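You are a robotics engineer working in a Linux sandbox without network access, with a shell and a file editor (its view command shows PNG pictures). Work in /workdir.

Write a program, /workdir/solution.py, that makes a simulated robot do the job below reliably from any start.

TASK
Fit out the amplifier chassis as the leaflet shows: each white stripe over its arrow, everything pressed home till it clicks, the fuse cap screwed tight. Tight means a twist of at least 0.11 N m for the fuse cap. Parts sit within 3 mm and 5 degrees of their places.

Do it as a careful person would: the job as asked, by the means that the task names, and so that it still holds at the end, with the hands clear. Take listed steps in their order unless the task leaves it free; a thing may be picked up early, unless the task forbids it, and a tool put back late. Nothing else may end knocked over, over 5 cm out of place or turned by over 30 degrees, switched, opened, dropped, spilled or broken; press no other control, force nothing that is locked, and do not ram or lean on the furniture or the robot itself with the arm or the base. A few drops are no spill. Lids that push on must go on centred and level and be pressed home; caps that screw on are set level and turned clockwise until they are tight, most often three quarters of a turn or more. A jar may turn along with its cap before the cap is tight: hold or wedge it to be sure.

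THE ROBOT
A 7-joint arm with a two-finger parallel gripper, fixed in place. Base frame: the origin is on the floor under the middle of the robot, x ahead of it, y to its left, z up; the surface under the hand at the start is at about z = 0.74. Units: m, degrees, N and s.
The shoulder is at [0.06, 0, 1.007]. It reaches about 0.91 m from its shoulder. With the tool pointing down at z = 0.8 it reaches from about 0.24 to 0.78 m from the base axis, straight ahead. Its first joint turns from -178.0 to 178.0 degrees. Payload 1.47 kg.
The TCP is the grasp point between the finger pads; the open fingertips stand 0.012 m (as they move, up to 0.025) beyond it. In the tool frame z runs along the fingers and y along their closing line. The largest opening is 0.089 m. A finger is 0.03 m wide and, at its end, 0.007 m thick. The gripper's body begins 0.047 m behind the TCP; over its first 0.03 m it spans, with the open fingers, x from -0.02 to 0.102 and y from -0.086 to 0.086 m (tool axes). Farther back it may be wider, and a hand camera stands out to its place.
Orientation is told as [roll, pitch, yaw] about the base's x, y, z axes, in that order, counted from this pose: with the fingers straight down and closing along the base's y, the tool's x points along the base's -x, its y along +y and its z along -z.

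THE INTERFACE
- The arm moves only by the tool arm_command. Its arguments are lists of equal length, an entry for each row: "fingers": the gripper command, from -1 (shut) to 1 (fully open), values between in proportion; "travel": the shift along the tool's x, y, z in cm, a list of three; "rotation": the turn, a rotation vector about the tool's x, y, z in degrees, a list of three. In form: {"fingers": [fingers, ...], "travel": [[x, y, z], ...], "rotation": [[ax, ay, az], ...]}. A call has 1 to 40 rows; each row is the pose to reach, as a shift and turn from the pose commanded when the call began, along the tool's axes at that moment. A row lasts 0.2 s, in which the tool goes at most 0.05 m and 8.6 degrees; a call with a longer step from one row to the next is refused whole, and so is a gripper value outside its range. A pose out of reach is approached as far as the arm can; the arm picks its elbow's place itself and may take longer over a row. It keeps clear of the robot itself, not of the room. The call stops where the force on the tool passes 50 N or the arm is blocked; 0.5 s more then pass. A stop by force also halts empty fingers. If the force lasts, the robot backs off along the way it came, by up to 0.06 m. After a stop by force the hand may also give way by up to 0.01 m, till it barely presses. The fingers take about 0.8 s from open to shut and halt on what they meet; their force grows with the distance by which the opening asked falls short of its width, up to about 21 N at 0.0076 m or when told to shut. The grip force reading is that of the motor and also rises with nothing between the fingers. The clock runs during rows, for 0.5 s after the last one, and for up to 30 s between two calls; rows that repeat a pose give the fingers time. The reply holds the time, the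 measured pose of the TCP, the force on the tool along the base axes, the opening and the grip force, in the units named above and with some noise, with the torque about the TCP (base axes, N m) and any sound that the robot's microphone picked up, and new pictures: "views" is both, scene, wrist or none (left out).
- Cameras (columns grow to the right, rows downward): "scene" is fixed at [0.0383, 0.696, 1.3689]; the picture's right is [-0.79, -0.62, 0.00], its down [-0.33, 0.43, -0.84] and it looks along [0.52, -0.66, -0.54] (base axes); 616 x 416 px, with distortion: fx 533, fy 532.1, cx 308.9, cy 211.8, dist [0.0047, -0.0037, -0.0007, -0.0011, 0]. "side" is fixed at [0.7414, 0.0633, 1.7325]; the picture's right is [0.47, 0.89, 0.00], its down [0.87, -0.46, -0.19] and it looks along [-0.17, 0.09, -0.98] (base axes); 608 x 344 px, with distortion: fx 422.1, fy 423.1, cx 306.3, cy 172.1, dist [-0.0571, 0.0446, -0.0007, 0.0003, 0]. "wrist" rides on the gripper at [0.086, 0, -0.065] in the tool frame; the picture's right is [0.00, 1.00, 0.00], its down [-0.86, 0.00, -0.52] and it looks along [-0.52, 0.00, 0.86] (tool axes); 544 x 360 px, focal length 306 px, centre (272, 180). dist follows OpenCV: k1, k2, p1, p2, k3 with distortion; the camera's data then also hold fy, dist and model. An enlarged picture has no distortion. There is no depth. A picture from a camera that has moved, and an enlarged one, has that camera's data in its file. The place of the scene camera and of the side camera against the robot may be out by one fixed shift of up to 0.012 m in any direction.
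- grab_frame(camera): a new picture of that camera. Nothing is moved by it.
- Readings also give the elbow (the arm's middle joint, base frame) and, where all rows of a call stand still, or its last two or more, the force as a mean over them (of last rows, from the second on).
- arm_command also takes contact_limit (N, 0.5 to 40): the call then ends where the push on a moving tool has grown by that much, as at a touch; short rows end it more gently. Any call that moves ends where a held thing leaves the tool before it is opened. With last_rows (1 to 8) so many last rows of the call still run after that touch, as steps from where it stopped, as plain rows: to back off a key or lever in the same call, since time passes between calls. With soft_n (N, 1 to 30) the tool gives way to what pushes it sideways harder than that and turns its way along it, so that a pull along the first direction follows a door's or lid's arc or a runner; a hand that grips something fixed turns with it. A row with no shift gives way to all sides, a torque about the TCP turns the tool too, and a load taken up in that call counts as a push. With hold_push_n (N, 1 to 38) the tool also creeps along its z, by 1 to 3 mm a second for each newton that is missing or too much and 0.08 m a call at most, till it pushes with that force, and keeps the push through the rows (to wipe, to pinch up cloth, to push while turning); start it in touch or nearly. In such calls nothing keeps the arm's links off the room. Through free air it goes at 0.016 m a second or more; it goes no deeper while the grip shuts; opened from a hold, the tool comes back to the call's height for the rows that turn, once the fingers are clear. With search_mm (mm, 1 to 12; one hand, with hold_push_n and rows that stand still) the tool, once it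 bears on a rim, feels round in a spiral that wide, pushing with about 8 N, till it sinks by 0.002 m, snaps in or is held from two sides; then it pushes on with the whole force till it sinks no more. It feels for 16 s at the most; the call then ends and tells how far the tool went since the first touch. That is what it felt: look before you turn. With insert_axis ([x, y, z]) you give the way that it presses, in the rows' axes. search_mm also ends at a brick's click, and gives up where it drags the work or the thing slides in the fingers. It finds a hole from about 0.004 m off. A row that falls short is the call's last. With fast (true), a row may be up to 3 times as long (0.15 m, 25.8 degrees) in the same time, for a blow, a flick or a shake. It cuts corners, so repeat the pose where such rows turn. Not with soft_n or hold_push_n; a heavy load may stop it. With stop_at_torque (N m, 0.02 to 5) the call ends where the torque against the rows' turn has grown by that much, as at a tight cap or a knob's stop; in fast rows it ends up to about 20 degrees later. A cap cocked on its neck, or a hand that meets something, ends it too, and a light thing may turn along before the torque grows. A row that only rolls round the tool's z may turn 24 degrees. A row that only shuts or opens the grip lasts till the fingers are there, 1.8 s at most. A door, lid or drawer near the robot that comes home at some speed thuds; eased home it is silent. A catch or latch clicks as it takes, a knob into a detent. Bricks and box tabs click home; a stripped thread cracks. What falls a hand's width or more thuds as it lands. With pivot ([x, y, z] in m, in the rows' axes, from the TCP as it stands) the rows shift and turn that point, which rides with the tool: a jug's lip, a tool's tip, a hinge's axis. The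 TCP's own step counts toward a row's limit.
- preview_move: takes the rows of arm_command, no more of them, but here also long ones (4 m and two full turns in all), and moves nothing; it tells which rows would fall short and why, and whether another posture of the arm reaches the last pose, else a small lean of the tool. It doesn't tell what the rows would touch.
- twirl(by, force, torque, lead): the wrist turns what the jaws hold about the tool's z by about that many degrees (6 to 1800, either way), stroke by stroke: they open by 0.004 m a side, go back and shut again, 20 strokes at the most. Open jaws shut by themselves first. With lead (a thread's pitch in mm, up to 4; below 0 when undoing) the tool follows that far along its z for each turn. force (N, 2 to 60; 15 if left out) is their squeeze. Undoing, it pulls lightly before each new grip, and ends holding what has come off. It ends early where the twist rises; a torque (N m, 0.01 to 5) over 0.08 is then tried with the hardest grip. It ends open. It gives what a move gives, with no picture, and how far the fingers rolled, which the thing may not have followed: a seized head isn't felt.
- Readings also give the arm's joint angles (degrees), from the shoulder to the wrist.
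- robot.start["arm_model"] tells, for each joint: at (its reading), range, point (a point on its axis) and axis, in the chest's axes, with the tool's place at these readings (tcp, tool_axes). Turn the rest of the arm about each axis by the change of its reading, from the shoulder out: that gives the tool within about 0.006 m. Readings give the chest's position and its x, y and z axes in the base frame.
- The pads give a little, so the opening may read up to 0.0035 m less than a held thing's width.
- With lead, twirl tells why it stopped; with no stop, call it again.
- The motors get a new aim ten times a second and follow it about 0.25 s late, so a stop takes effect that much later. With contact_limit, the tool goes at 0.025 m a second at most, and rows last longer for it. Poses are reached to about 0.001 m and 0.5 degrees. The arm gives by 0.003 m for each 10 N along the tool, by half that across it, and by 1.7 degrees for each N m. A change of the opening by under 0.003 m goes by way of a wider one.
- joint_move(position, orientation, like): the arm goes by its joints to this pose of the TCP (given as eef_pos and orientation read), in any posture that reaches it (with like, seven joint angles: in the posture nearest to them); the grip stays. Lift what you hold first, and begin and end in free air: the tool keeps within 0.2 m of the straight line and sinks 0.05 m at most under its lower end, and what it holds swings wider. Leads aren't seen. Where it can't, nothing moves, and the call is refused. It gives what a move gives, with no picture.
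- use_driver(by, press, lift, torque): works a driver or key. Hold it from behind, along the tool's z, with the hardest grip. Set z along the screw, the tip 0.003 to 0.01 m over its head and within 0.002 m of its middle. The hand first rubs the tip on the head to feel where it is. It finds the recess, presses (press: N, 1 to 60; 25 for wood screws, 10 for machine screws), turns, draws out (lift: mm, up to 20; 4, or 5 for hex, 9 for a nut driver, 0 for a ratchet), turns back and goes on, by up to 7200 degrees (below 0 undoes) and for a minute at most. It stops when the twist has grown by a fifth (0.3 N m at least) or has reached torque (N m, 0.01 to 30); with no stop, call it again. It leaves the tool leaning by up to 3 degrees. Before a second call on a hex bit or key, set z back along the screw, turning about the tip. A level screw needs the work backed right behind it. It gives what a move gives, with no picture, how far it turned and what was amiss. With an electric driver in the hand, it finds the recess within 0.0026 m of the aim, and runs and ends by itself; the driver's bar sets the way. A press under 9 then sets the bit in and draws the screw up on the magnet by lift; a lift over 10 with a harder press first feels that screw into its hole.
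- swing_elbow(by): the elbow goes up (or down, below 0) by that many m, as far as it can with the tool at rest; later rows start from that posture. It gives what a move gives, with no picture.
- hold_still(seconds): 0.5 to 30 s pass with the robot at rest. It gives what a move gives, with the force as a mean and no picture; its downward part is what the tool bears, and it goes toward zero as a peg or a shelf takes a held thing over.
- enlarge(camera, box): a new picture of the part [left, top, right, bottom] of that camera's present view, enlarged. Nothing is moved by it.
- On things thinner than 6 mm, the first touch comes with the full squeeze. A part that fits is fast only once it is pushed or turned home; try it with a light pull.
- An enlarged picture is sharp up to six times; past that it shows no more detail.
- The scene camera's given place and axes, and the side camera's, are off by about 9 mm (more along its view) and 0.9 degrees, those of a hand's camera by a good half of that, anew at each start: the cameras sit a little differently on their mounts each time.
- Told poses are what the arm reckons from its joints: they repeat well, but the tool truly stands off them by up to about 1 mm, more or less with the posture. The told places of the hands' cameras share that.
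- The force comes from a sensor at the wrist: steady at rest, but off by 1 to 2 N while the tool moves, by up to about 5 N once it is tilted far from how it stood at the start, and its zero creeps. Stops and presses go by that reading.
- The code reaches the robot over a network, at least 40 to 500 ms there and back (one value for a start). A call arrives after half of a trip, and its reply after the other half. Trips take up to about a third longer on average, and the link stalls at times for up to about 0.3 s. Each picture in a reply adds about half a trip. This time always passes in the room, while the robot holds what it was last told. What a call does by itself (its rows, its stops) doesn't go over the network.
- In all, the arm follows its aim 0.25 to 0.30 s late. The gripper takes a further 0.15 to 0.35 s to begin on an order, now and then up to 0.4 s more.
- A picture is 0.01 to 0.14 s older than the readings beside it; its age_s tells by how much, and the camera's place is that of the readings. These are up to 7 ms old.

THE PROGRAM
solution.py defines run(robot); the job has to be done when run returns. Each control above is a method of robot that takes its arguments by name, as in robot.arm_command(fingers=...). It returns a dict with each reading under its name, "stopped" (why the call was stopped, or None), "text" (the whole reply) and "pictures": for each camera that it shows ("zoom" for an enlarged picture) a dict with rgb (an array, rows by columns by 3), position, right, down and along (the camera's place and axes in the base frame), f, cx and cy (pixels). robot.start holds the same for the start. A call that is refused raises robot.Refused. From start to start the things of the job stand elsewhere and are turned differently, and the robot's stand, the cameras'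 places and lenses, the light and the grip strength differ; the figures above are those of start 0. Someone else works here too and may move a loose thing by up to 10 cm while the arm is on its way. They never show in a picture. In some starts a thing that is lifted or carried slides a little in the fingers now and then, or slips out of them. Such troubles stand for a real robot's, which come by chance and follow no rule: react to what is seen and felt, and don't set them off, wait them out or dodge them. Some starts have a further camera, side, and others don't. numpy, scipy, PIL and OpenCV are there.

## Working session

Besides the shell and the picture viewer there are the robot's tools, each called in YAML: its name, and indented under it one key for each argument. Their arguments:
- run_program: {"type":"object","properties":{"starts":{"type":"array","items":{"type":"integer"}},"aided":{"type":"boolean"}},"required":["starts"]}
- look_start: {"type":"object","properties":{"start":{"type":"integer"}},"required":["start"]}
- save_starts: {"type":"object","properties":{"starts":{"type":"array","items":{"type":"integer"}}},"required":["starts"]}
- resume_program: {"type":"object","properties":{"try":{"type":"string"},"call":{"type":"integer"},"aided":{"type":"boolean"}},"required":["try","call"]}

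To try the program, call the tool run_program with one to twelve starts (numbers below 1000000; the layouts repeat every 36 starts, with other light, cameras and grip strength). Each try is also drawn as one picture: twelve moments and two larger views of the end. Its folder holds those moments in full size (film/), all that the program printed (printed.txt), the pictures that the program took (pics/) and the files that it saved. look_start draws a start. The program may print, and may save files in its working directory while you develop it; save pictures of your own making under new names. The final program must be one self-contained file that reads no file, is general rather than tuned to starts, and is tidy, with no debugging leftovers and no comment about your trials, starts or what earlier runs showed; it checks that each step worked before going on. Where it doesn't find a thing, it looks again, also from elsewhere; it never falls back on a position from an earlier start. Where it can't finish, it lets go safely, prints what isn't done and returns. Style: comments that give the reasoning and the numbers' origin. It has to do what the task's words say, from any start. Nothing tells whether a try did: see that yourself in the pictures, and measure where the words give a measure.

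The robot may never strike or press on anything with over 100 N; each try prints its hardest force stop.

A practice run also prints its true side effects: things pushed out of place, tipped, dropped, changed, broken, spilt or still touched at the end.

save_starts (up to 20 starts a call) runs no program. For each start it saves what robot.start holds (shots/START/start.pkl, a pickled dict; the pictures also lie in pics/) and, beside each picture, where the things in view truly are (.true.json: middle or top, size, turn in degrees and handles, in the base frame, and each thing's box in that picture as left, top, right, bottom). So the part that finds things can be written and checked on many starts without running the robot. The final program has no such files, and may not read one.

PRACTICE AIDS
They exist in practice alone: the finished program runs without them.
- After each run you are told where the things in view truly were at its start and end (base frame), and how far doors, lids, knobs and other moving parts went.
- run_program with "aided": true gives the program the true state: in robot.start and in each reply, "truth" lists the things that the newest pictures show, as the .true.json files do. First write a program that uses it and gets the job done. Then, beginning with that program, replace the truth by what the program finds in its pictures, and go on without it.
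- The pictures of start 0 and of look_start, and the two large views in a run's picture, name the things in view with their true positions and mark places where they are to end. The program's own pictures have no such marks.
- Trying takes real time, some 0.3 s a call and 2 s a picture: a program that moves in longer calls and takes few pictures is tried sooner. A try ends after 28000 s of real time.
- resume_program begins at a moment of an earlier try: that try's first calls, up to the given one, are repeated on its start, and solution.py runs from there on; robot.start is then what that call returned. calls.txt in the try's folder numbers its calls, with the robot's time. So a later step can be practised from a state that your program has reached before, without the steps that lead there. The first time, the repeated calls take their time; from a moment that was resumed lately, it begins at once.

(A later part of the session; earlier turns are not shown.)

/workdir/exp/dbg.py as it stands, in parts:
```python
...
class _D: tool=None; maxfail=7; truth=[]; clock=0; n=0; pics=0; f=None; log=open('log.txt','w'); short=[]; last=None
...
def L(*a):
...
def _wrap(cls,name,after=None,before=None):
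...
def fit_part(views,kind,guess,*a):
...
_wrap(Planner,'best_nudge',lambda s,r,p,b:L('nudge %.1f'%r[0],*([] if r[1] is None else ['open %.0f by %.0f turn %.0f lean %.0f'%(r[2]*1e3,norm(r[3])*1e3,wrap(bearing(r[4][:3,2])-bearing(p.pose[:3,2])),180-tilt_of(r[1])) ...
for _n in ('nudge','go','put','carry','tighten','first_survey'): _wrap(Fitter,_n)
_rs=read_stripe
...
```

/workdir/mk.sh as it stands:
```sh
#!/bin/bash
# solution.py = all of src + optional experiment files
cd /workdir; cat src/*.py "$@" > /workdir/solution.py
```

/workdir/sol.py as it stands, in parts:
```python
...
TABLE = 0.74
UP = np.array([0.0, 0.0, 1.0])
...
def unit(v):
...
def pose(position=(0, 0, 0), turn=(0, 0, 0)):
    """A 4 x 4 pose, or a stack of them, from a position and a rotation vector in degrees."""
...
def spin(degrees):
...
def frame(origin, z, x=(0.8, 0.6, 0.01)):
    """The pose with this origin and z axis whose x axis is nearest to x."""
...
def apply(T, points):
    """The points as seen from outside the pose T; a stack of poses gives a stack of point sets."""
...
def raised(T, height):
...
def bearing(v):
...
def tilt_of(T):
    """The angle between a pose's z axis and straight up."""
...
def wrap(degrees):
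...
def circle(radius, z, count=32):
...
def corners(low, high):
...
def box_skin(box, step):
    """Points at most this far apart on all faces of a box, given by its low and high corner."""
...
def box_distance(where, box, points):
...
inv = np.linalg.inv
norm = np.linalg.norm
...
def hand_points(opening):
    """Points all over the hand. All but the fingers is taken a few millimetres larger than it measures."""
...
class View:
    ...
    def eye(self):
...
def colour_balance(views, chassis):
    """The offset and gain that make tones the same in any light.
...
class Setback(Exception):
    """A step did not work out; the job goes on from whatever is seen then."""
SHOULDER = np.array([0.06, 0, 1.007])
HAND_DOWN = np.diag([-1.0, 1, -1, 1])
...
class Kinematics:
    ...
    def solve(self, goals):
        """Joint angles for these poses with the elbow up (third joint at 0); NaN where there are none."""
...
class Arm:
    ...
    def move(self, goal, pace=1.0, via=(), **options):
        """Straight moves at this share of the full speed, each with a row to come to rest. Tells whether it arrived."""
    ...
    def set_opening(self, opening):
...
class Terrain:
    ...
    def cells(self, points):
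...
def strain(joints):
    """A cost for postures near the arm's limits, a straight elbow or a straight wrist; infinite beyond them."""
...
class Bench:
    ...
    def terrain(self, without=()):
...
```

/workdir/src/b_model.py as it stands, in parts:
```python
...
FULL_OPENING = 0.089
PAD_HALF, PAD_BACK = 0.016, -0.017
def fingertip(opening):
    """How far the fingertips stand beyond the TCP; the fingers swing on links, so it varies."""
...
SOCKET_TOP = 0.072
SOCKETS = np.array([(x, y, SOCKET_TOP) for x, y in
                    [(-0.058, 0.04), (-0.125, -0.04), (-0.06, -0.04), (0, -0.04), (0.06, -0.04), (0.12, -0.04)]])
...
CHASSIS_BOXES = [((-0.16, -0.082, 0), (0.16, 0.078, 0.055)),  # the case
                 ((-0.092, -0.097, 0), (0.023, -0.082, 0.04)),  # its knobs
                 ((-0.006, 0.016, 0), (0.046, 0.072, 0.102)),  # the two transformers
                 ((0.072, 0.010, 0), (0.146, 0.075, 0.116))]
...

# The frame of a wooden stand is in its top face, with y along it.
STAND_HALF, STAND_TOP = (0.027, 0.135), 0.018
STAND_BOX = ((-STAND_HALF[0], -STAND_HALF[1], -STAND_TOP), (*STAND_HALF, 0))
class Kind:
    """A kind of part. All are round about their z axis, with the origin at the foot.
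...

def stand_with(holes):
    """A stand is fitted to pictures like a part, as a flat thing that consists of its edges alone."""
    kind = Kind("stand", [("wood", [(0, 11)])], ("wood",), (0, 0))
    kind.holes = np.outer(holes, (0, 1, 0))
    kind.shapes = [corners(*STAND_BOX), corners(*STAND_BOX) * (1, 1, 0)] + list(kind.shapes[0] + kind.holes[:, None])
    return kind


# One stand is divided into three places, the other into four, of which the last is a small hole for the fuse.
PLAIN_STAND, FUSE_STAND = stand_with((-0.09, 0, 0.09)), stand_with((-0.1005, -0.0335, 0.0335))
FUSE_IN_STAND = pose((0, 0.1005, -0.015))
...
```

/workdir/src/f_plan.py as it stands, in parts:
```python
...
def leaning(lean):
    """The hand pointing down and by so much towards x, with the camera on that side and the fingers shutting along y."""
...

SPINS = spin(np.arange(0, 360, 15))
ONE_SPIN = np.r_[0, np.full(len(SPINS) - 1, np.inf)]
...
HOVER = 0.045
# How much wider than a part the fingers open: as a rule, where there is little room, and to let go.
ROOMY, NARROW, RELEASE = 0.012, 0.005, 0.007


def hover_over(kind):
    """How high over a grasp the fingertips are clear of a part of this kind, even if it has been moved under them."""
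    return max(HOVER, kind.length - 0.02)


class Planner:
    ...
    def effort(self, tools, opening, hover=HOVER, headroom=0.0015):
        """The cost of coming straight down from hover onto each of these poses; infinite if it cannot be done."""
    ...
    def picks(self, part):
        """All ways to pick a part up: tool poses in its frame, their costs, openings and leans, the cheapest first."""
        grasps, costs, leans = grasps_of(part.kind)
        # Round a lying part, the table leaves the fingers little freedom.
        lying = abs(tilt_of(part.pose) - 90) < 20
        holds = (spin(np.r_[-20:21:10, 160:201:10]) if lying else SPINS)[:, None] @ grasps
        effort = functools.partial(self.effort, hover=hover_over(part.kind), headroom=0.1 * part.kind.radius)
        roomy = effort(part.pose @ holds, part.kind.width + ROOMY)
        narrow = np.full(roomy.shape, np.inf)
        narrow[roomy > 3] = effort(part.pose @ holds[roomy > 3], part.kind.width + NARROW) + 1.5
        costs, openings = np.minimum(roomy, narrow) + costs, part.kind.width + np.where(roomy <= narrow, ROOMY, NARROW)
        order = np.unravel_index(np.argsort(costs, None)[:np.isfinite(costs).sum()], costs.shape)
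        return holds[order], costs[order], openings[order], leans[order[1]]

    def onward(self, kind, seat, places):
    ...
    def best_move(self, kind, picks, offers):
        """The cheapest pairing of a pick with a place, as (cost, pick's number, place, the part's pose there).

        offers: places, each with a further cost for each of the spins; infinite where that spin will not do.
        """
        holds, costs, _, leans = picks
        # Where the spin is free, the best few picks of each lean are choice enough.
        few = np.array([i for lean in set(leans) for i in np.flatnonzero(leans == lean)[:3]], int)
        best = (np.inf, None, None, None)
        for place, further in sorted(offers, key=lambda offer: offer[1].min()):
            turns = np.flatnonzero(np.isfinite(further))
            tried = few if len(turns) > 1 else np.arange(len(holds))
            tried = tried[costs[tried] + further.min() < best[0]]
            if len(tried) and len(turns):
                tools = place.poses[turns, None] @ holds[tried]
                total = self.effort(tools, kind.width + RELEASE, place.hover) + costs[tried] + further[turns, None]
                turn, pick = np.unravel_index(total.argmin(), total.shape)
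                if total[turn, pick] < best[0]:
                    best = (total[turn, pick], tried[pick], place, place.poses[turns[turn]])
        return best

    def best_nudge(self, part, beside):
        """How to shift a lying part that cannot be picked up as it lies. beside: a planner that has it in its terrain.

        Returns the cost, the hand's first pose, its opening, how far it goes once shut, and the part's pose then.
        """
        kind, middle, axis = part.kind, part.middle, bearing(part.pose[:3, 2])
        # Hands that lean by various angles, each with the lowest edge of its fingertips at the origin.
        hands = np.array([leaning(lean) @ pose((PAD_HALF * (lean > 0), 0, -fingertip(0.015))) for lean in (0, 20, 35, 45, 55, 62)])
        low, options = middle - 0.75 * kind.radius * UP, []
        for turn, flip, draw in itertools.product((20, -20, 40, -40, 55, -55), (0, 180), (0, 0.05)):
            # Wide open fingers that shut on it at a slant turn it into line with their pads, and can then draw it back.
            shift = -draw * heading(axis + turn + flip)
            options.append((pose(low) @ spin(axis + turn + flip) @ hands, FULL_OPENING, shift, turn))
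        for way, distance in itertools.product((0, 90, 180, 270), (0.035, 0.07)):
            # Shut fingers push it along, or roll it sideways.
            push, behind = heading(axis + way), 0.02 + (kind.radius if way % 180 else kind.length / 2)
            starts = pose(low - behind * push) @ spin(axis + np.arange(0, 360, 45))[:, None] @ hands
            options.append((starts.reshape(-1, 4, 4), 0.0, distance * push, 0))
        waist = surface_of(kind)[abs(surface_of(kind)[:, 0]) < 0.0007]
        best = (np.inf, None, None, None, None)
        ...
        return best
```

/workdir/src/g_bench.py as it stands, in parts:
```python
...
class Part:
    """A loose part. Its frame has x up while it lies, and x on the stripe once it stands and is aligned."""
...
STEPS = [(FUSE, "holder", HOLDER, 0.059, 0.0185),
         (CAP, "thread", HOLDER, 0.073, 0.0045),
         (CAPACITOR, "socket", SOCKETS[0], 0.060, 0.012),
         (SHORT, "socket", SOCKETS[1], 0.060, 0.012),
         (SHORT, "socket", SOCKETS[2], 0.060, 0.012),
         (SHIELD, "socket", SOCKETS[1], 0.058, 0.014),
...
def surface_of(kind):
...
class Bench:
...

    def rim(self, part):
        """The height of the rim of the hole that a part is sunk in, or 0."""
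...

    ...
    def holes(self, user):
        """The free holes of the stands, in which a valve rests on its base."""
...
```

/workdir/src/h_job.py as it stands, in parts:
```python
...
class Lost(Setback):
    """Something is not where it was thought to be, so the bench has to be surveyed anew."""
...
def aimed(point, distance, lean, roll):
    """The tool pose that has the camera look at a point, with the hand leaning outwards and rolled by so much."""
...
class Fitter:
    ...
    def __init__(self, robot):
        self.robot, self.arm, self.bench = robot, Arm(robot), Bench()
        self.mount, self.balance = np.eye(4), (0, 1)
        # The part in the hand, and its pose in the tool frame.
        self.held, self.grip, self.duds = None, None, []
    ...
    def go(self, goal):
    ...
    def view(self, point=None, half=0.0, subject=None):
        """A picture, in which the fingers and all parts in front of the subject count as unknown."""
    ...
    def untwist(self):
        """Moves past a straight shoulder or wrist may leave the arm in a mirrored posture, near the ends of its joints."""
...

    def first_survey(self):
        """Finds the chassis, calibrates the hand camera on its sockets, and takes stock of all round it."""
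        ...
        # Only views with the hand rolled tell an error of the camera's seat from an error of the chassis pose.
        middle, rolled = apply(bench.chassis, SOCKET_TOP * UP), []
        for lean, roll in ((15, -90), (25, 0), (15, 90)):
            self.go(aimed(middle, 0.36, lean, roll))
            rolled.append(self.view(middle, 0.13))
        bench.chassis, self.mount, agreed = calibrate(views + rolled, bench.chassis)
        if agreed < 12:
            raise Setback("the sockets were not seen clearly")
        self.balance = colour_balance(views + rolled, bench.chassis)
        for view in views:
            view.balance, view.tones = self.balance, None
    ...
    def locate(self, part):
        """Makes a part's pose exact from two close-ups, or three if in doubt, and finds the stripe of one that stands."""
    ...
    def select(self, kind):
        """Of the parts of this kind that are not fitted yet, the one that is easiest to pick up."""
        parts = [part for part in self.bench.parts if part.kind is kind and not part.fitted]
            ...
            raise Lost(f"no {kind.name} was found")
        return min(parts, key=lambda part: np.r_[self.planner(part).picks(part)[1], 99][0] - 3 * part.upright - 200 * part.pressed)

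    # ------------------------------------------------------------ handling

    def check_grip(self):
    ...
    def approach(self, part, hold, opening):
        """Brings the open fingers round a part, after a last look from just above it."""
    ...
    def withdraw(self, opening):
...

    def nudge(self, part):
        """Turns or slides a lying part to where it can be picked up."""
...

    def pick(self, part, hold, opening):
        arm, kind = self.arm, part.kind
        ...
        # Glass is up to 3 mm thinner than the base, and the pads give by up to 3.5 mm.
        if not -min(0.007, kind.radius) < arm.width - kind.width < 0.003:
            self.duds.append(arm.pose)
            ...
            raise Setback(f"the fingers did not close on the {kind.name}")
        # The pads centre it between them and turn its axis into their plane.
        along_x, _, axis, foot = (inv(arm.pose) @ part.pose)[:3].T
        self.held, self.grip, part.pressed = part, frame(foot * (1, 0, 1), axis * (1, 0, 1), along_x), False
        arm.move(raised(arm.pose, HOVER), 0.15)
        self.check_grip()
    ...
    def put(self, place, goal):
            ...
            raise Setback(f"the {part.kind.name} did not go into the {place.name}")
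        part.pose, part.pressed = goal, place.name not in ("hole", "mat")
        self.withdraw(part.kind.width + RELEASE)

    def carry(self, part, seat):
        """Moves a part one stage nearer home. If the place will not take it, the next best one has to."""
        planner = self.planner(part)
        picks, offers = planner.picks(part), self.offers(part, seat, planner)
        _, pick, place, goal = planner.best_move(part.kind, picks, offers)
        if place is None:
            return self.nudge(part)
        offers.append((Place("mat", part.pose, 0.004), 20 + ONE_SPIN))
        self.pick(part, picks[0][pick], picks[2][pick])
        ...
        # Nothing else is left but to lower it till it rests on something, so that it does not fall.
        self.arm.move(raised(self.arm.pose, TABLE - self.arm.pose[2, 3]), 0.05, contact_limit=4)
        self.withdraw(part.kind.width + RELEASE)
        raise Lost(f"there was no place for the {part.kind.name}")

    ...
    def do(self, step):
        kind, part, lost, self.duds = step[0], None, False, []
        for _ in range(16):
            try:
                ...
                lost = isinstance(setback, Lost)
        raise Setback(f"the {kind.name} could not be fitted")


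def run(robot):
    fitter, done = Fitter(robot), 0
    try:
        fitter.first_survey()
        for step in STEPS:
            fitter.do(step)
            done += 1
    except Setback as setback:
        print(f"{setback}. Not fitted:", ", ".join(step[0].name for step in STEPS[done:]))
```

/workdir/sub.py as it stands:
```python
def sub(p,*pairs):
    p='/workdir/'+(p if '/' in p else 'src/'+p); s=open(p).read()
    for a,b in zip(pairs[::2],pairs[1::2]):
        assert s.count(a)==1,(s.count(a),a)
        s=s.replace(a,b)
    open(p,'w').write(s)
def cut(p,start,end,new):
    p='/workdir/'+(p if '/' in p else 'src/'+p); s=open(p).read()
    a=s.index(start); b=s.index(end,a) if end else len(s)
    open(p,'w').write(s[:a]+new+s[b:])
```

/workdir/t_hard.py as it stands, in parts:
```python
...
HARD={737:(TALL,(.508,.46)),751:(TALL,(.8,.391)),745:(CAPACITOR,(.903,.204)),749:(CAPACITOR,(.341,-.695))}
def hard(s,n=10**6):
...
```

```bash
cd /workdir && cp -r src tmp/src_022 && ./px <<'E'
from sub import *
sub('b_model.py',
'''# The frame of a wooden stand''','''# The smaller transformer stands about over the centre of mass; its two covers, 54 mm apart, serve as a handle.
HANDLE, HANDLE_WIDTH = np.array([0.02, 0.044, 0.074]), 0.055

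# The frame of a wooden stand''')
cut('b_model.py','def stand_with(holes)','# One stand is divided','''def fixture(name, box, holes, radius):
    """A box with round marks on it. It is fitted to pictures like a part that consists of its edges alone."""
    kind = Kind(name, [("wood", [(0, 11)])], ("wood",), (0, 0))
    kind.holes = np.array(holes)
    kind.shapes = [corners(*box), corners(*box)[1::2]] + list(circle(radius, 0, 48) + kind.holes[:, None])
    return kind


CHASSIS = fixture("chassis", CHASSIS_BOXES[0], SOCKETS, 0.016)
''')
sub('b_model.py','''PLAIN_STAND, FUSE_STAND = stand_with((-0.09, 0, 0.09)), stand_with((-0.1005, -0.0335, 0.0335))''',
'''PLAIN_STAND = fixture("stand", STAND_BOX, np.outer((-0.09, 0, 0.09), (0, 1, 0)), 0.011)
FUSE_STAND = fixture("stand", STAND_BOX, np.outer((-0.1005, -0.0335, 0.0335), (0, 1, 0)), 0.011)''')
sub('f_plan.py','''SPINS = spin(np''','''def low_hands(opening):
    """Hands that lean by various angles, each with the lowest edge of its fingertips at the origin."""
    return np.array([leaning(lean) @ pose((PAD_HALF * (lean > 0), 0, -fingertip(opening))) for lean in (0, 20, 35, 45, 55, 62)])


SPINS = spin(np''',
'''        # Hands that lean by various angles, each with the lowest edge of its fingertips at the origin.
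        hands = np.array([leaning(lean) @ pose((PAD_HALF * (lean > 0), 0, -fingertip(0.015))) for lean in (0, 20, 35, 45, 55, 62)])
        low, options = middle - 0.75 * kind.radius * UP, []
''','''        hands, low, options = low_hands(0.015), middle - 0.75 * kind.radius * UP, []
''',
'''        order = np.unravel_index(np.argsort(costs, None)[:np.isfinite(costs).sum()], costs.shape)
        return holds[order], costs[order], openings[order], leans[order[1]]
''','''        if lying and costs.min() > AWKWARD and part.kind.length < FULL_OPENING - 0.004:
            # Where it lies crosswise and far out, the hand can still take it by its two ends and lay it down nearer.
            ends = pose(part.middle - 0.75 * part.kind.radius * UP) @ spin(bearing(part.pose[:3, 2]) + np.array([90, 270]))
            ends = ends[:, None] @ low_hands(part.kind.length)
            by_ends = effort(ends, FULL_OPENING) + 5
            if by_ends.min() < costs.min():
                holds, costs, leans = inv(part.pose) @ ends, by_ends, 180 - tilt_of(ends[0])
                openings = np.full(costs.shape, FULL_OPENING)
        order = np.unravel_index(np.argsort(costs, None)[:np.isfinite(costs).sum()], costs.shape)
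        return holds[order], costs[order], openings[order], leans[order[1]]
''',
'''ROOMY, NARROW, RELEASE = 0.012, 0.005, 0.007
''','''ROOMY, NARROW, RELEASE = 0.012, 0.005, 0.007
# A pick that costs more than this has no room to spare and is poor in other ways too, or has failed before.
AWKWARD = 11
''',
'''def hover_over(kind):''','''def span(kind, hold):
    """How wide a part is between the pads: its length if it is held by its ends."""
    return kind.length if abs(hold[2, 1]) > 0.9 else kind.width


def hover_over(kind):''',
'''total = self.effort(tools, kind.width + RELEASE, place.hover) + costs[tried] + further[turns, None]''',
'''total = self.effort(tools, span(kind, holds[0]) + RELEASE, place.hover) + costs[tried] + further[turns, None]''')
open('src/f_plan.py','a').write('''
    def grips(self, chassis):
        """Ways to take the chassis by its handle: tool poses in its frame, and their costs."""
        grid = np.meshgrid((0, 0.01), (0, 0.01), (0, -8, 8), (0, -15, 15, -30, 30), (0, 180))
        aside, higher, roll, lean, turn = (values.ravel() for values in grid)
        tips = HANDLE + np.c_[aside, 0 * aside, higher]
        holds = pose(tips, np.c_[roll, lean, 0 * lean]) @ spin(turn) @ HAND_DOWN @ pose(-fingertip(HANDLE_WIDTH) * UP)
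        return holds, self.effort(chassis @ holds, HANDLE_WIDTH + ROOMY) + 60 * (aside + higher) + abs(roll) / 4 + abs(lean) / 20
''')
sub('g_bench.py','''    def rim(self, part):''','''    def move_chassis(self, where):
        """Notes a new pose of the chassis; the parts in it go along."""
        for part in self.parts:
            if part.pressed:
                part.pose = where @ inv(self.chassis) @ part.pose
        self.chassis = where

    def in_lane(self, distance, points, margin=0.005):
        """Which of the points the chassis would run into if it slid by this distance along its y."""
        (left, front, _), (right, back, top) = CHASSIS_BOXES[0]
        ends = (back, back + distance) if distance > 0 else (CHASSIS_BOXES[1][0][1] + distance, front)
        return box_distance(self.chassis, ((left, ends[0], 0), (right, ends[1], top)), points) < margin

    def rim(self, part):''')
sub('h_job.py','''        middle, rolled = apply(bench.chassis, SOCKET_TOP * UP), []
        for lean, roll in ((15, -90), (25, 0), (15, 90)):
            self.go(aimed(middle, 0.36, lean, roll))
            rolled.append(self.view(middle, 0.13))
''','''        rolled = self.circle_chassis(0.13)
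''','''    def first_survey(self):''','''    def circle_chassis(self, half):
        """Three views of all within half (m) of the chassis's middle, with the hand rolled differently in each."""
        middle, views, self.arm.opening = apply(self.bench.chassis, SOCKET_TOP * UP), [], FULL_OPENING
        for lean, roll in ((15, -90), (25, 0), (15, 90)):
            self.go(aimed(middle, 0.36, lean, roll))
            views.append(self.view(middle, half))
        return views

    def first_survey(self):''',
'''        self.mount, self.balance = np.eye(4), (0, 1)
''','''        # The camera's true seat, the colour balance, and where the chassis was found.
        self.mount, self.balance, self.origin = np.eye(4), (0, 1), None
''',
'''        self.balance = colour_balance(views + rolled, bench.chassis)
''','''        self.balance, self.origin = colour_balance(views + rolled, bench.chassis), bench.chassis
''',
'''    # ------------------------------------------------------------ handling
''','''    def best_slide(self, part):
        """How far to slide the chassis away from a part that it keeps the hand from: cost, distance, parts in the way."""
        bench, here, best = self.bench, self.bench.chassis, (np.inf, 0.0, [])
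        fixed = np.vstack([bench.clutter] + [apply(where, box_skin(STAND_BOX, 0.002)) for _, where in bench.stands])
        for distance in np.array([0.04, 0.06, 0.085, 0.11, 0.14]) * -np.sign(apply(inv(here), part.middle)[1]):
            others = [other for other in bench.parts
                      if not other.pressed and bench.in_lane(distance, apply(other.pose, surface_of(other.kind))).any()]
            cost = 3 + 40 * abs(distance) + 2 * len(others)
            # A handful of points is no more than the noise of the stereo.
            if cost > best[0] or bench.in_lane(distance, fixed).sum() > 20:
                break
            bench.move_chassis(here @ pose((0, distance, 0)))
            planner = self.planner(part, *others)
            after = np.r_[planner.picks(part)[1], np.inf][0]
            if after > AWKWARD and not part.upright:
                after = min(after, planner.best_nudge(part, self.planner(*others))[0])
            bench.move_chassis(here)
            best = min(best, (cost + after, distance, others), key=lambda entry: entry[0])
        return best

    # ------------------------------------------------------------ handling
''')
cut('h_job.py','    def nudge(self, part):','    def pick(self','''    def nudge(self, part, start, opening, travel, where):
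        """Turns or pushes a lying part to where it can be picked up."""
        self.approach(part, inv(part.pose) @ start, opening)
        self.arm.set_opening(0)
        self.arm.move(pose(travel) @ self.arm.pose, 0.08, contact_limit=6)
        self.withdraw(self.arm.width + RELEASE)
        self.duds.append(start)
        part.pose = where

    def slide(self, distance):
        """Slides the chassis along its y by its handle, and then finds anew just where it is."""
        arm, bench, here = self.arm, self.bench, self.bench.chassis
        holds, costs = self.planner().grips(here)
        bench.move_chassis(here @ pose((0, distance, 0)))
        costs += self.planner().grips(bench.chassis)[1]
        bench.move_chassis(here)
        if np.isinf(costs.min()):
            raise Setback("the chassis cannot be taken by its transformer")
        tool, arm.opening = here @ holds[costs.argmin()], HANDLE_WIDTH + ROOMY
        self.go(raised(tool, HOVER))
        if arm.move(tool, 0.1, contact_limit=5):
            arm.set_opening(0)
            # It takes about 25 N to drag, so a push of much more means that it has met something.
            arm.move(pose(distance * here[:3, 1]) @ arm.pose, 0.05, contact_limit=38)
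            bench.move_chassis(pose((arm.pose - tool)[:3, 3] * (1, 1, 0)) @ here)
        self.duds.append(tool)
        self.withdraw(HANDLE_WIDTH + ROOMY)
        views = self.circle_chassis(0.2)
        # It may have swung by some degrees about the handle.
        guesses = bench.chassis @ pose(HANDLE) @ spin(np.arange(-12, 13, 3)) @ pose(-HANDLE)
        fits = [fit_part(views, CHASSIS, guess, (5, 5, 0.1, 0.01, 0.01, 3), (10, 8, 6, 4, 3, 2, 1.5, 1)) for guess in guesses]
        bench.move_chassis(max(fits, key=lambda fit: fit[1])[0])

    def make_room(self, part, cost):
        """Takes a step towards getting at a part, if there is a way that is cheaper than this. Tells whether it did."""
        nudge = (np.inf,) if part.upright else self.planner(part).best_nudge(part, self.planner())
        slide, distance, others = self.best_slide(part) if nudge[0] > AWKWARD and not part.pressed else (np.inf, 0, [])
        if cost <= min(nudge[0], slide):
            return False
        if nudge[0] <= slide:
            self.nudge(part, *nudge[1:])
        elif others:
            self.bench.clearings = self.bench.clearings[~self.bench.in_lane(distance, self.bench.clearings, 0.06)]
            self.locate(others[0])
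            self.carry(others[0], self.bench.seat(next(step for step in STEPS if step[0] is others[0].kind)), due=False)
        else:
            self.slide(distance)
        return True

''')
sub('h_job.py','''        if not -min(0.007, kind.radius) < arm.width - kind.width < 0.003:''','''        if not -min(0.007, kind.radius) < arm.width - span(kind, hold) < 0.003:''',
'''        # The pads centre it between them and turn its axis into their plane.
        along_x, _, axis, foot = (inv(arm.pose) @ part.pose)[:3].T
        self.held, self.grip, part.pressed = part, frame(foot * (1, 0, 1), axis * (1, 0, 1), along_x), False
''','''        # The pads centre it between them and turn its axis into their plane, unless they have it by its ends.
        along_x, _, axis, middle = (inv(arm.pose) @ part.pose @ pose(kind.length / 2 * UP))[:3].T
        grip = frame(middle * (1, 0, 1), axis * (1, span(kind, hold) != kind.width, 1), along_x) @ pose(-kind.length / 2 * UP)
        self.held, self.grip, part.pressed = part, grip, False
''','''        part.pose, part.pressed = goal, place.name not in ("hole", "mat")
        self.withdraw(part.kind.width + RELEASE)
''','''        part.pose, part.pressed = goal, place.name not in ("hole", "mat")
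        self.withdraw(span(part.kind, inv(self.grip)) + RELEASE)
''','''    def carry(self, part, seat):
        """Moves a part one stage nearer home. If the place will not take it, the next best one has to."""
        planner = self.planner(part)
        picks, offers = planner.picks(part), self.offers(part, seat, planner)
        _, pick, place, goal = planner.best_move(part.kind, picks, offers)
        if place is None:
            return self.nudge(part)
''','''    def carry(self, part, seat, due=True):
        """Moves a part one stage nearer home, or just aside if it is not due. If a place will not take it, another has to."""
        planner = self.planner(part)
        picks = planner.picks(part)
        offers = [offer for offer in self.offers(part, seat, planner) if due or offer[0] is not seat]
        _, pick, place, goal = planner.best_move(part.kind, picks, offers)
        cost = picks[1][pick] if place else np.inf
        if cost > AWKWARD and due and self.make_room(part, cost):
            return
        if place is None:
            raise Lost(f"there is no way to move the {part.kind.name}")
''','''        self.arm.move(raised(self.arm.pose, TABLE - self.arm.pose[2, 3]), 0.05, contact_limit=4)
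        self.withdraw(part.kind.width + RELEASE)
''','''        self.arm.move(raised(self.arm.pose, TABLE - self.arm.pose[2, 3]), 0.05, contact_limit=4)
        self.withdraw(span(part.kind, inv(self.grip)) + RELEASE)
''','''        raise Setback(f"the {kind.name} could not be fitted")
''','''        raise Setback(f"the {kind.name} could not be fitted")

    def tidy_up(self):
        """Slides the chassis back if it has been drawn aside; it may end 0.05 m from where it stood, no more."""
        self.duds = []
        for _ in range(4):
            astray = (inv(self.bench.chassis) @ self.origin)[:3, 3]
            if norm(astray) < 0.025:
                return
            try:
                self.untwist()
                self.slide(astray[1])
            except Setback as setback:
                print(setback)
        print(f"The chassis stands {norm(astray):.3f} m from where it stood.")
''','''            done += 1
''','''            done += 1
        fitter.tidy_up()
''')
sub('exp/dbg.py',"for _n in ('nudge','go',","""_wrap(Fitter,'best_slide',lambda f,r,p:L('best_slide %.1f'%r[0],r[1],[o.kind.name for o in r[2]]))
def _sl(f,r,d):
    c=[t for t in _D.truth if t['name']=='amplifier chassis']; C=f.bench.chassis
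    L('slid',d,(inv(f.origin)@C)[:3,3]*1e3,'yaw %.1f'%bearing((inv(f.origin)@C)[:3,0]),*(['err',(inv(pose((*c[0]['centre'][:2],TABLE))@spin(c[0]['yaw'])@pose((0,.009,0)))@C)[:2,3]*1e3,'%.1f'%wrap(bearing(C[:3,0])-c[0]['yaw'])] if c else []))
_wrap(Fitter,'slide',_sl)
_wrap(Arm,'move',lambda a,r,goal,*x,**k:k.get('contact_limit')==38 and L('drag',r,a.stopped,a.force,a.width,a.joints))
for _n in ('nudge','go',""")
E
./px <<'E'
from t_hard import *
from multiprocessing import Pool
cv2.setNumThreads(1)
def job(s):
    f,p=hard(s); b=f.bench; t0=time.time()
    pl=f.planner(p); pk=pl.picks(p); o='%d picks %d %s %s'%(s,len(pk[0]),pk[1][:3].round(1),pk[3][:3].round())
    seat=b.seat(next(st for st in STEPS if st[0] is p.kind))
    r=pl.best_move(p.kind,pk,f.offers(p,seat,pl)); o+=' move %.1f %s'%(r[0],r[2] and r[2].name)
    c,d,others=f.best_slide(p); o+=' slide %.1f %.3f %s'%(c,d,[q.kind.name for q in others])
    for full in (0,1):
      if full:
        b.parts=[Part(st[0],b.seat(st).pose) for st in STEPS]
        for q in b.parts: q.pressed=True
      here=b.chassis; h,c0=f.planner().grips(here); b.move_chassis(here@pose((0,d,0))); c1=f.planner().grips(b.chassis)[1]; b.move_chassis(here)
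      k=(c0+c1).argmin(); o+='\n    grip %.1f %.1f n=%d tips %s z %s'%(c0[k],c1[k],np.isfinite(c0+c1).sum(),(apply(h[k],.021*UP)*1e3).round(),h[k][:3,2].round(2))
    return o+' %.0fs'%(time.time()-t0)
with Pool(2) as P:
    for o in P.imap(job,HARD): print(o,flush=True)
E
```

```text
737 picks 0 [] [] move inf None slide 8.4 -0.060 ['rectifier']
    grip 4.1 4.1 n=45 tips [30. 44. 74.] z [ 0.  0. -1.]
    grip 4.1 4.1 n=24 tips [30. 44. 74.] z [ 0.  0. -1.] 4s
751 picks 0 [] [] move inf None slide 16.5 -0.140 ['rectifier']
    grip inf inf n=0 tips [20. 44. 74.] z [ 0.  0. -1.]
    grip inf inf n=0 tips [20. 44. 74.] z [ 0.  0. -1.] 18s
745 picks 0 [] [] move inf None slide inf 0.000 []
    grip 3.5 3.5 n=75 tips [20. 44. 74.] z [ 0.  0. -1.]
    grip 4.1 4.1 n=23 tips [30. 44. 74.] z [ 0.  0. -1.] 16s
749 picks 0 [] [] move inf None slide 13.8 -0.060 ['rectifier', 'tall valve']
    grip 3.5 3.5 n=65 tips [20. 44. 74.] z [ 0.  0. -1.]
    grip 4.1 4.1 n=18 tips [30. 44. 74.] z [ 0.  0. -1.] 3s
```

```bash
cd /workdir && ./px <<'E'
from t_hard import *
f,p=hard(751); b=f.bench; pl=f.planner(); C=b.chassis
print('handle r',norm((apply(C,HANDLE)-SHOULDER)[:2]),'robot dir',unit(apply(inv(C),SHOULDER)[:2]-HANDLE[:2]))
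for roll in (0,8,14,20,26):
  row=[]
  for lean in (0,-10,-20,-30,-40):
    best=[]
    for turn in (0,180):
      for h in (0,.01):
        T=C@pose(HANDLE+(0.005,0,h),(roll,lean,0))@spin(turn)@HAND_DOWN@pose(-fingertip(.055)*UP)
        j=f.arm.kinematics.solve(T[None]); best.append((pl.effort(T[None],.055+.012)[0],pl.effort(T[None],.08)[0],strain(j)[0]))
    row.append('%4.1f/%4.1f/%4.1f'%tuple(np.min(best,0)))
  print(roll,row)
f,p=hard(745); b=f.bench; pl=f.planner(p)
print(p.middle,norm((p.middle-SHOULDER)[:2]),wrap(bearing(p.pose[:3,2])-bearing(p.middle-SHOULDER)),tilt_of(p.pose))
for az in (90,270):
 for off in (0,-15,15):
  row=[]
  for lean in (45,50,55,62,70):
    T=pose(p.middle-.75*p.kind.radius*UP)@spin(bearing(p.pose[:3,2])+az+off)@leaning(lean)@pose((PAD_HALF,0,-fingertip(.084)))
    j=f.arm.kinematics.solve(T[None]); H=apply(T,hand_points(FULL_OPENING)); hit=pl.terrain.layers[pl.terrain.cells(H)][:,0]>H[:,2]-.0017
    row.append('%4.1f s%4.1f hit%d %s'%(pl.effort(T[None],FULL_OPENING,.064,.0017)[0],strain(j)[0],hit.sum(),(hand_points(FULL_OPENING)[hit].mean(0)*1e3).round() if hit.any() else ''))
  print(az,off,row)
E
```

```text
handle r 0.7548642107594286 robot dir [-0.2967 -0.955 ]
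0 [' inf/ inf/ inf', ' inf/ inf/ inf', ' inf/ inf/ inf', ' inf/ inf/ inf', ' inf/ inf/ 0.9']
8 [' inf/ inf/ 0.9', ' inf/ inf/ 0.1', ' inf/ inf/ 0.0', ' inf/ inf/ 0.0', ' inf/ inf/ 0.0']
14 [' inf/ inf/ 0.0', ' inf/ inf/ 0.0', ' inf/ inf/ 0.0', ' inf/ inf/ 0.0', ' inf/ inf/ 0.0']
20 [' inf/ inf/ 0.0', ' inf/ inf/ 0.0', ' inf/ inf/ 0.0', ' inf/ inf/ 0.0', ' inf/ inf/ 0.1']
26 [' inf/ inf/ 0.0', ' inf/ inf/ 0.0', ' inf/ inf/ 0.0', ' inf/ inf/ 0.0', ' inf/ inf/ 0.4']
[0.9037 0.2022 0.7568] 0.867615809981595 98.8221652552071 92.81931397075984
90 0 [' inf s inf hit16 [-18.  69. -78.]', ' inf s inf hit26 [-12.  70. -75.]', ' inf s inf hit39 [ -8.  66. -69.]', ' inf s inf hit57 [ -7.  65. -61.]', ' inf s inf hit88 [-12.  56. -58.]']
90 -15 [' inf s inf hit28 [ -8.  76. -55.]', ' inf s inf hit39 [ -7.  73. -49.]', ' inf s inf hit48 [ -7.  70. -43.]', ' inf s inf hit57 [ -5.  69. -39.]', ' inf s inf hit79 [-11.  58. -42.]']
90 15 [' inf s inf hit39 [ -23.   50. -155.]', ' inf s inf hit54 [ -16.   52. -146.]', ' inf s inf hit67 [ -12.   53. -133.]', ' inf s inf hit85 [  -6.   56. -120.]', ' inf s inf hit113 [  -9.   52. -104.]']
270 0 [' inf s inf hit0 ', ' inf s 0.9 hit1 [-13. -87. -61.]', ' inf s 1.3 hit7 [-36. -47. -93.]', ' inf s 2.5 hit22 [-31. -45. -98.]', ' inf s inf hit77 [ -33.  -19. -101.]']
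270 -15 [' inf s inf hit0 ', ' inf s 1.0 hit3 [ -51.  -39. -103.]', ' inf s 1.5 hit13 [ -49.  -32. -118.]', ' inf s inf hit29 [ -40.  -33. -118.]', ' inf s inf hit97 [ -36.  -13. -113.]']
270 15 [' inf s inf hit0 ', ' inf s inf hit0 ', ' inf s inf hit6 [-45. -25. -75.]', ' inf s 1.6 hit17 [-44. -13. -79.]', ' inf s 2.2 hit63 [-42.   1. -86.]']
```

```bash
cd /workdir && ./px <<'E'
from t_hard import *
f,p=hard(751); b=f.bench; pl=f.planner(); C=b.chassis
print([(q.kind.name,(apply(inv(C),q.middle)*1e3).round()) for q in b.parts])
for roll,lean in ((6,0),(8,0),(10,0),(8,-10),(6,-15),(4,-25)):
 for op in (.067,.075,.083):
  row=[]
  for x in (.005,.01):
   for h in (0,.008):
    T=C@pose(HANDLE+(x,0,h),(roll,lean,0))@spin(np.array([0,180]))@HAND_DOWN@pose(-fingertip(.055)*UP)
    e=pl.effort(T,op); s=np.maximum(strain(f.arm.kinematics.solve(T)),strain(f.arm.kinematics.solve(raised(T,.045)))); k=s.argmin()
    H=apply(T[k],hand_points(op)); hit=pl.terrain.layers[pl.terrain.cells(H)][:,0]>H[:,2]-.0015
    row.append('%4.1f s%3.1f %s'%(e.min(),s[k],(apply(inv(C),H[hit]).mean(0)*1e3).round() if hit.any() else ''))
  print(roll,lean,op,row)
E
```

```text
[('capacitor', array([-58.,  40., 102.])), ('shield', array([-125.,  -40.,   95.])), ('rectifier', array([-144., -205.,   15.])), ('short valve', array([-125.,  -40.,   94.])), ('tall valve', array([  0., -40., 105.])), ('short valve', array([-60., -40.,  94.])), ('fuse cap', array([-125.,   40.,   83.])), ('tall valve', array([ 42., 123.,  14.])), ('fuse', array([-125.,   40.,   74.]))]
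6 0 0.067 [' inf sinf [ 17. -22. 133.]', ' inf sinf [ 12. -35. 141.]', ' inf sinf [ 27.  75. 103.]', ' inf sinf ']
6 0 0.075 [' inf sinf [ 12. -38. 135.]', ' inf sinf [ 12. -36. 140.]', ' inf sinf ', ' inf sinf ']
6 0 0.083 [' inf sinf [ 12. -39. 134.]', ' inf sinf [ 12. -37. 139.]', ' inf sinf ', ' inf sinf ']
8 0 0.067 [' inf sinf [ 18. -15. 124.]', ' inf sinf [ 12. -37. 138.]', ' inf sinf [27. 75. 97.]', ' inf sinf ']
8 0 0.075 [' inf sinf [ 12. -40. 132.]', ' inf sinf [ 12. -38. 137.]', ' inf sinf ', ' inf sinf ']
8 0 0.083 [' inf sinf [ 12. -39. 128.]', ' inf sinf [ 12. -39. 136.]', ' inf sinf ', ' inf sinf ']
10 0 0.067 [' inf s0.6 [ 21.  24. 112.]', ' inf s0.7 [ 22.  -1. 123.]', ' inf s0.8 [ 13.  25. 118.]', ' inf s0.9 [  3. -23. 139.]']
10 0 0.075 [' inf s0.6 [  8. -36. 131.]', ' inf s0.7 [ 12. -40. 135.]', ' inf s0.8 [  3. -24. 138.]', ' inf s0.9 [  3. -23. 139.]']
10 0 0.083 [' inf s0.6 [  9. -36. 129.]', ' inf s0.7 [ 11. -38. 134.]', ' inf s0.8 [  3. -24. 138.]', ' inf s0.9 [  3. -23. 139.]']
8 -10 0.067 [' inf s0.4 [-17.   6. 128.]', ' inf s0.4 [-10. -24. 139.]', ' inf s0.4 [-18.   6. 131.]', ' inf s0.5 [-12. -22. 140.]']
8 -10 0.075 [' inf s0.4 [-22.  -6. 134.]', ' inf s0.4 [-13. -15. 136.]', ' inf s0.4 [-23.  -4. 134.]', ' inf s0.5 [-14. -17. 137.]']
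8 -10 0.083 [' inf s0.4 [-23.  -6. 132.]', ' inf s0.4 [ -9. -25. 137.]', ' inf s0.4 [-26.   1. 133.]', ' inf s0.5 [-12. -20. 138.]']
6 -15 0.067 [' inf s0.5 [-17.  -9. 131.]', ' inf s0.6 [-19. -15. 141.]', ' inf s0.6 [-17. -11. 133.]', ' inf s0.7 [-24.  -1. 138.]']
6 -15 0.075 [' inf s0.5 [-15. -20. 134.]', ' inf s0.6 [-20. -10. 138.]', ' inf s0.6 [-16. -15. 134.]', ' inf s0.7 [-23.  -6. 139.]']
6 -15 0.083 [' inf s0.5 [-17. -18. 131.]', ' inf s0.6 [-20. -10. 136.]', ' inf s0.6 [-21. -11. 132.]', ' inf s0.7 [-27.   2. 137.]']
4 -25 0.067 [' inf s0.5 [-19. -15. 134.]', ' inf s0.5 [-18. -18. 138.]', ' inf s0.5 [-22.  -9. 134.]', ' inf s0.6 [-33.  -2. 134.]']
4 -25 0.075 [' inf s0.5 [-20. -15. 133.]', ' inf s0.5 [-23. -10. 133.]', ' inf s0.5 [-19. -15. 134.]', ' inf s0.6 [-24. -10. 135.]']
4 -25 0.083 [' inf s0.5 [-20. -17. 132.]', ' inf s0.5 [-18. -18. 135.]', ' inf s0.5 [-19. -16. 132.]', ' inf s0.6 [-21. -15. 135.]']
```

```bash
cd /workdir && ./px <<'E'
from sub import *
sub('f_plan.py','''def low_hands(opening):
    """Hands that lean by various angles, each with the lowest edge of its fingertips at the origin."""
    return np.array([leaning(lean) @ pose((PAD_HALF * (lean > 0), 0, -fingertip(opening))) for lean in (0, 20, 35, 45, 55, 62)])
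''','''def low_hands(leans, opening):
    """Hands that lean by these angles, each with the lowest edge of its fingertips at the origin."""
    return np.array([leaning(lean) @ pose((PAD_HALF * (lean > 0), 0, -fingertip(opening))) for lean in leans])
''','low_hands(0.015), middle','low_hands((0, 20, 35, 45, 50, 55, 62), 0.015), middle',
'''            ends = pose(part.middle - 0.75 * part.kind.radius * UP) @ spin(bearing(part.pose[:3, 2]) + np.array([90, 270]))
            ends = ends[:, None] @ low_hands(part.kind.length)
            by_ends = effort(ends, FULL_OPENING) + 5
''','''            askew = np.array([0, 0, -5, -5, 5, 5])[:, None]
            ends = pose(part.middle - 0.75 * part.kind.radius * UP) @ spin(bearing(part.pose[:3, 2]) + askew + [[90], [270]] * 3)
            ends = ends @ low_hands(np.arange(0, 63, 2), part.kind.length)
            by_ends = effort(ends, FULL_OPENING) + 4 + abs(askew) / 3
''','(0, -8, 8), (0, -15, 15, -30, 30)','(0, -6, 6, -11, 11), (0, -12, 12, -25, 25)','HANDLE_WIDTH + ROOMY) + 60','HANDLE_OPENING) + 60',
'''# A pick that costs''','''HANDLE_OPENING = HANDLE_WIDTH + 0.02
# A pick that costs''')
sub('h_job.py','here @ holds[costs.argmin()], HANDLE_WIDTH + ROOMY','here @ holds[costs.argmin()], HANDLE_OPENING','self.withdraw(HANDLE_WIDTH + ROOMY)','self.withdraw(HANDLE_OPENING)',
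'''        bench, here, best = self.bench, self.bench.chassis, (np.inf, 0.0, [])
''','''        bench, here, best = self.bench, self.bench.chassis, (np.inf, 0.0, [])
        if np.isinf(self.planner().grips(here)[1].min()):
            return best
''',
'''        """Of the parts of this kind that are not fitted yet, the one that is easiest to pick up."""''',
'''        """Of the unfitted parts of this kind, the easiest to pick up; but one that needs room only gets harder, so it goes first."""''',
'[1], 99][0] - 3 * part.upright - 200 * part.pressed','[1], -9][0] - 3 * part.upright - 99 * part.pressed')
cut('h_job.py','        self.duds = []\n        for _ in range(4):','\n\ndef run','''        self.duds = []
        # With all parts in, the handle may be out of reach at the very place.
        for leeway in (0, 0.015, 0.028, 0.038, None):
            astray = (inv(self.bench.chassis) @ self.origin)[:3, 3]
            if norm(astray) < (0.048 if leeway is None else leeway + 0.008):
                return
            try:
                if leeway is not None:
                    self.untwist()
                    self.slide(astray[1] - np.sign(astray[1]) * leeway)
            except Setback as setback:
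                print(setback)
        print(f"The chassis stands {norm(astray):.3f} m from where it stood.")
''')
E
grep "== step" runs/022_start751/log.txt | cut -c1-60; ./px <<'E'
from t_hard import *
from multiprocessing import Pool
cv2.setNumThreads(1)
def job(s):
    f,p=hard(s); b=f.bench; t0=time.time()
    if s==751:
        ns=sorted(int(x.split('state')[-1][:-4]) for x in glob.glob('runs/022_start751/state*')); f,p=hard(s,ns[-2]); b=f.bench
    pl=f.planner(p); pk=pl.picks(p); o='%d picks %d %s %s'%(s,len(pk[0]),pk[1][:3].round(1),pk[3][:3].round())
    seat=b.seat(next(st for st in STEPS if st[0] is p.kind))
    r=pl.best_move(p.kind,pk,f.offers(p,seat,pl)); o+=' move %.1f %s'%(r[0],r[2] and r[2].name)
    c,d,others=f.best_slide(p); o+=' slide %.1f %.3f %s'%(c,d,[q.kind.name for q in others])
    for full,lee in ((0,0),(1,0),(1,.015),(1,.028),(1,.038)):
      if full:
        b.parts=[Part(st[0],b.seat(st).pose) for st in STEPS]
        for q in b.parts: q.pressed=True
      here=b.chassis; b.move_chassis(here@pose((0,-lee,0))); h,c0=f.planner().grips(b.chassis); b.move_chassis(here@pose((0,d,0))); c1=f.planner().grips(b.chassis)[1]; b.move_chassis(here)
      k=(c0+c1).argmin(); o+='\n    grip %.1f %.1f n=%d tips %s z %s'%(c0[k],c1[k],np.isfinite(c0+c1).sum(),(apply(h[k],.021*UP)*1e3).round(),h[k][:3,2].round(2))
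      if full and np.isfinite(c0+c1).any(): break
    return o+' %.0fs'%(time.time()-t0)
with Pool(2) as P:
    for o in P.imap(job,HARD): print(o,flush=True)
E
```

```text
  65  111 p30 [486 72] == step fuse
  86  185 p36 [563 76] == step fuse cap
 116  323 p43 [735 82] == step capacitor
 160  436 p55 [878 95] == step short valve
 184  496 p62 [969 105] == step short valve
 209  556 p69 [1064 114] == step shield
 234  617 p76 [1155 122] == step tall valve
 273  714 p86 [1286 133] == step tall valve
737 picks 0 [] [] move inf None slide 8.4 -0.060 ['rectifier']
    grip 2.1 2.1 n=105 tips [30. 44. 74.] z [ 0.  0. -1.]
    grip 2.7 2.7 n=67 tips [30. 44. 84.] z [ 0.  0. -1.] 3s
751 picks 0 [] [] move inf None slide 18.5 -0.140 ['rectifier', 'tall valve']
    grip 4.4 3.7 n=19 tips [20. 44. 74.] z [ 0.21  0.1  -0.97]
    grip 11.6 11.0 n=2 tips [30. 44. 84.] z [ 0.    0.19 -0.98] 17s
745 picks 0 [] [] move inf None slide 12.1 0.040 []
    grip 1.5 1.5 n=179 tips [20. 44. 74.] z [ 0.  0. -1.]
    grip 2.7 2.7 n=63 tips [30. 44. 84.] z [ 0.  0. -1.] 3s
749 picks 0 [] [] move inf None slide 13.8 -0.060 ['rectifier', 'tall valve']
    grip 1.5 1.5 n=162 tips [20. 44. 74.] z [ 0.  0. -1.]
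    grip 2.7 2.7 n=48 tips [30. 44. 84.] z [ 0.  0. -1.] 3s
```

```bash
cd /workdir && sed -i 's/for _ in range(16):/for _ in range(20):/' src/h_job.py && ./mk.sh exp/dbg.py && python -c "import ast;ast.parse(open('solution.py').read())"
```

```text
(no output)
```

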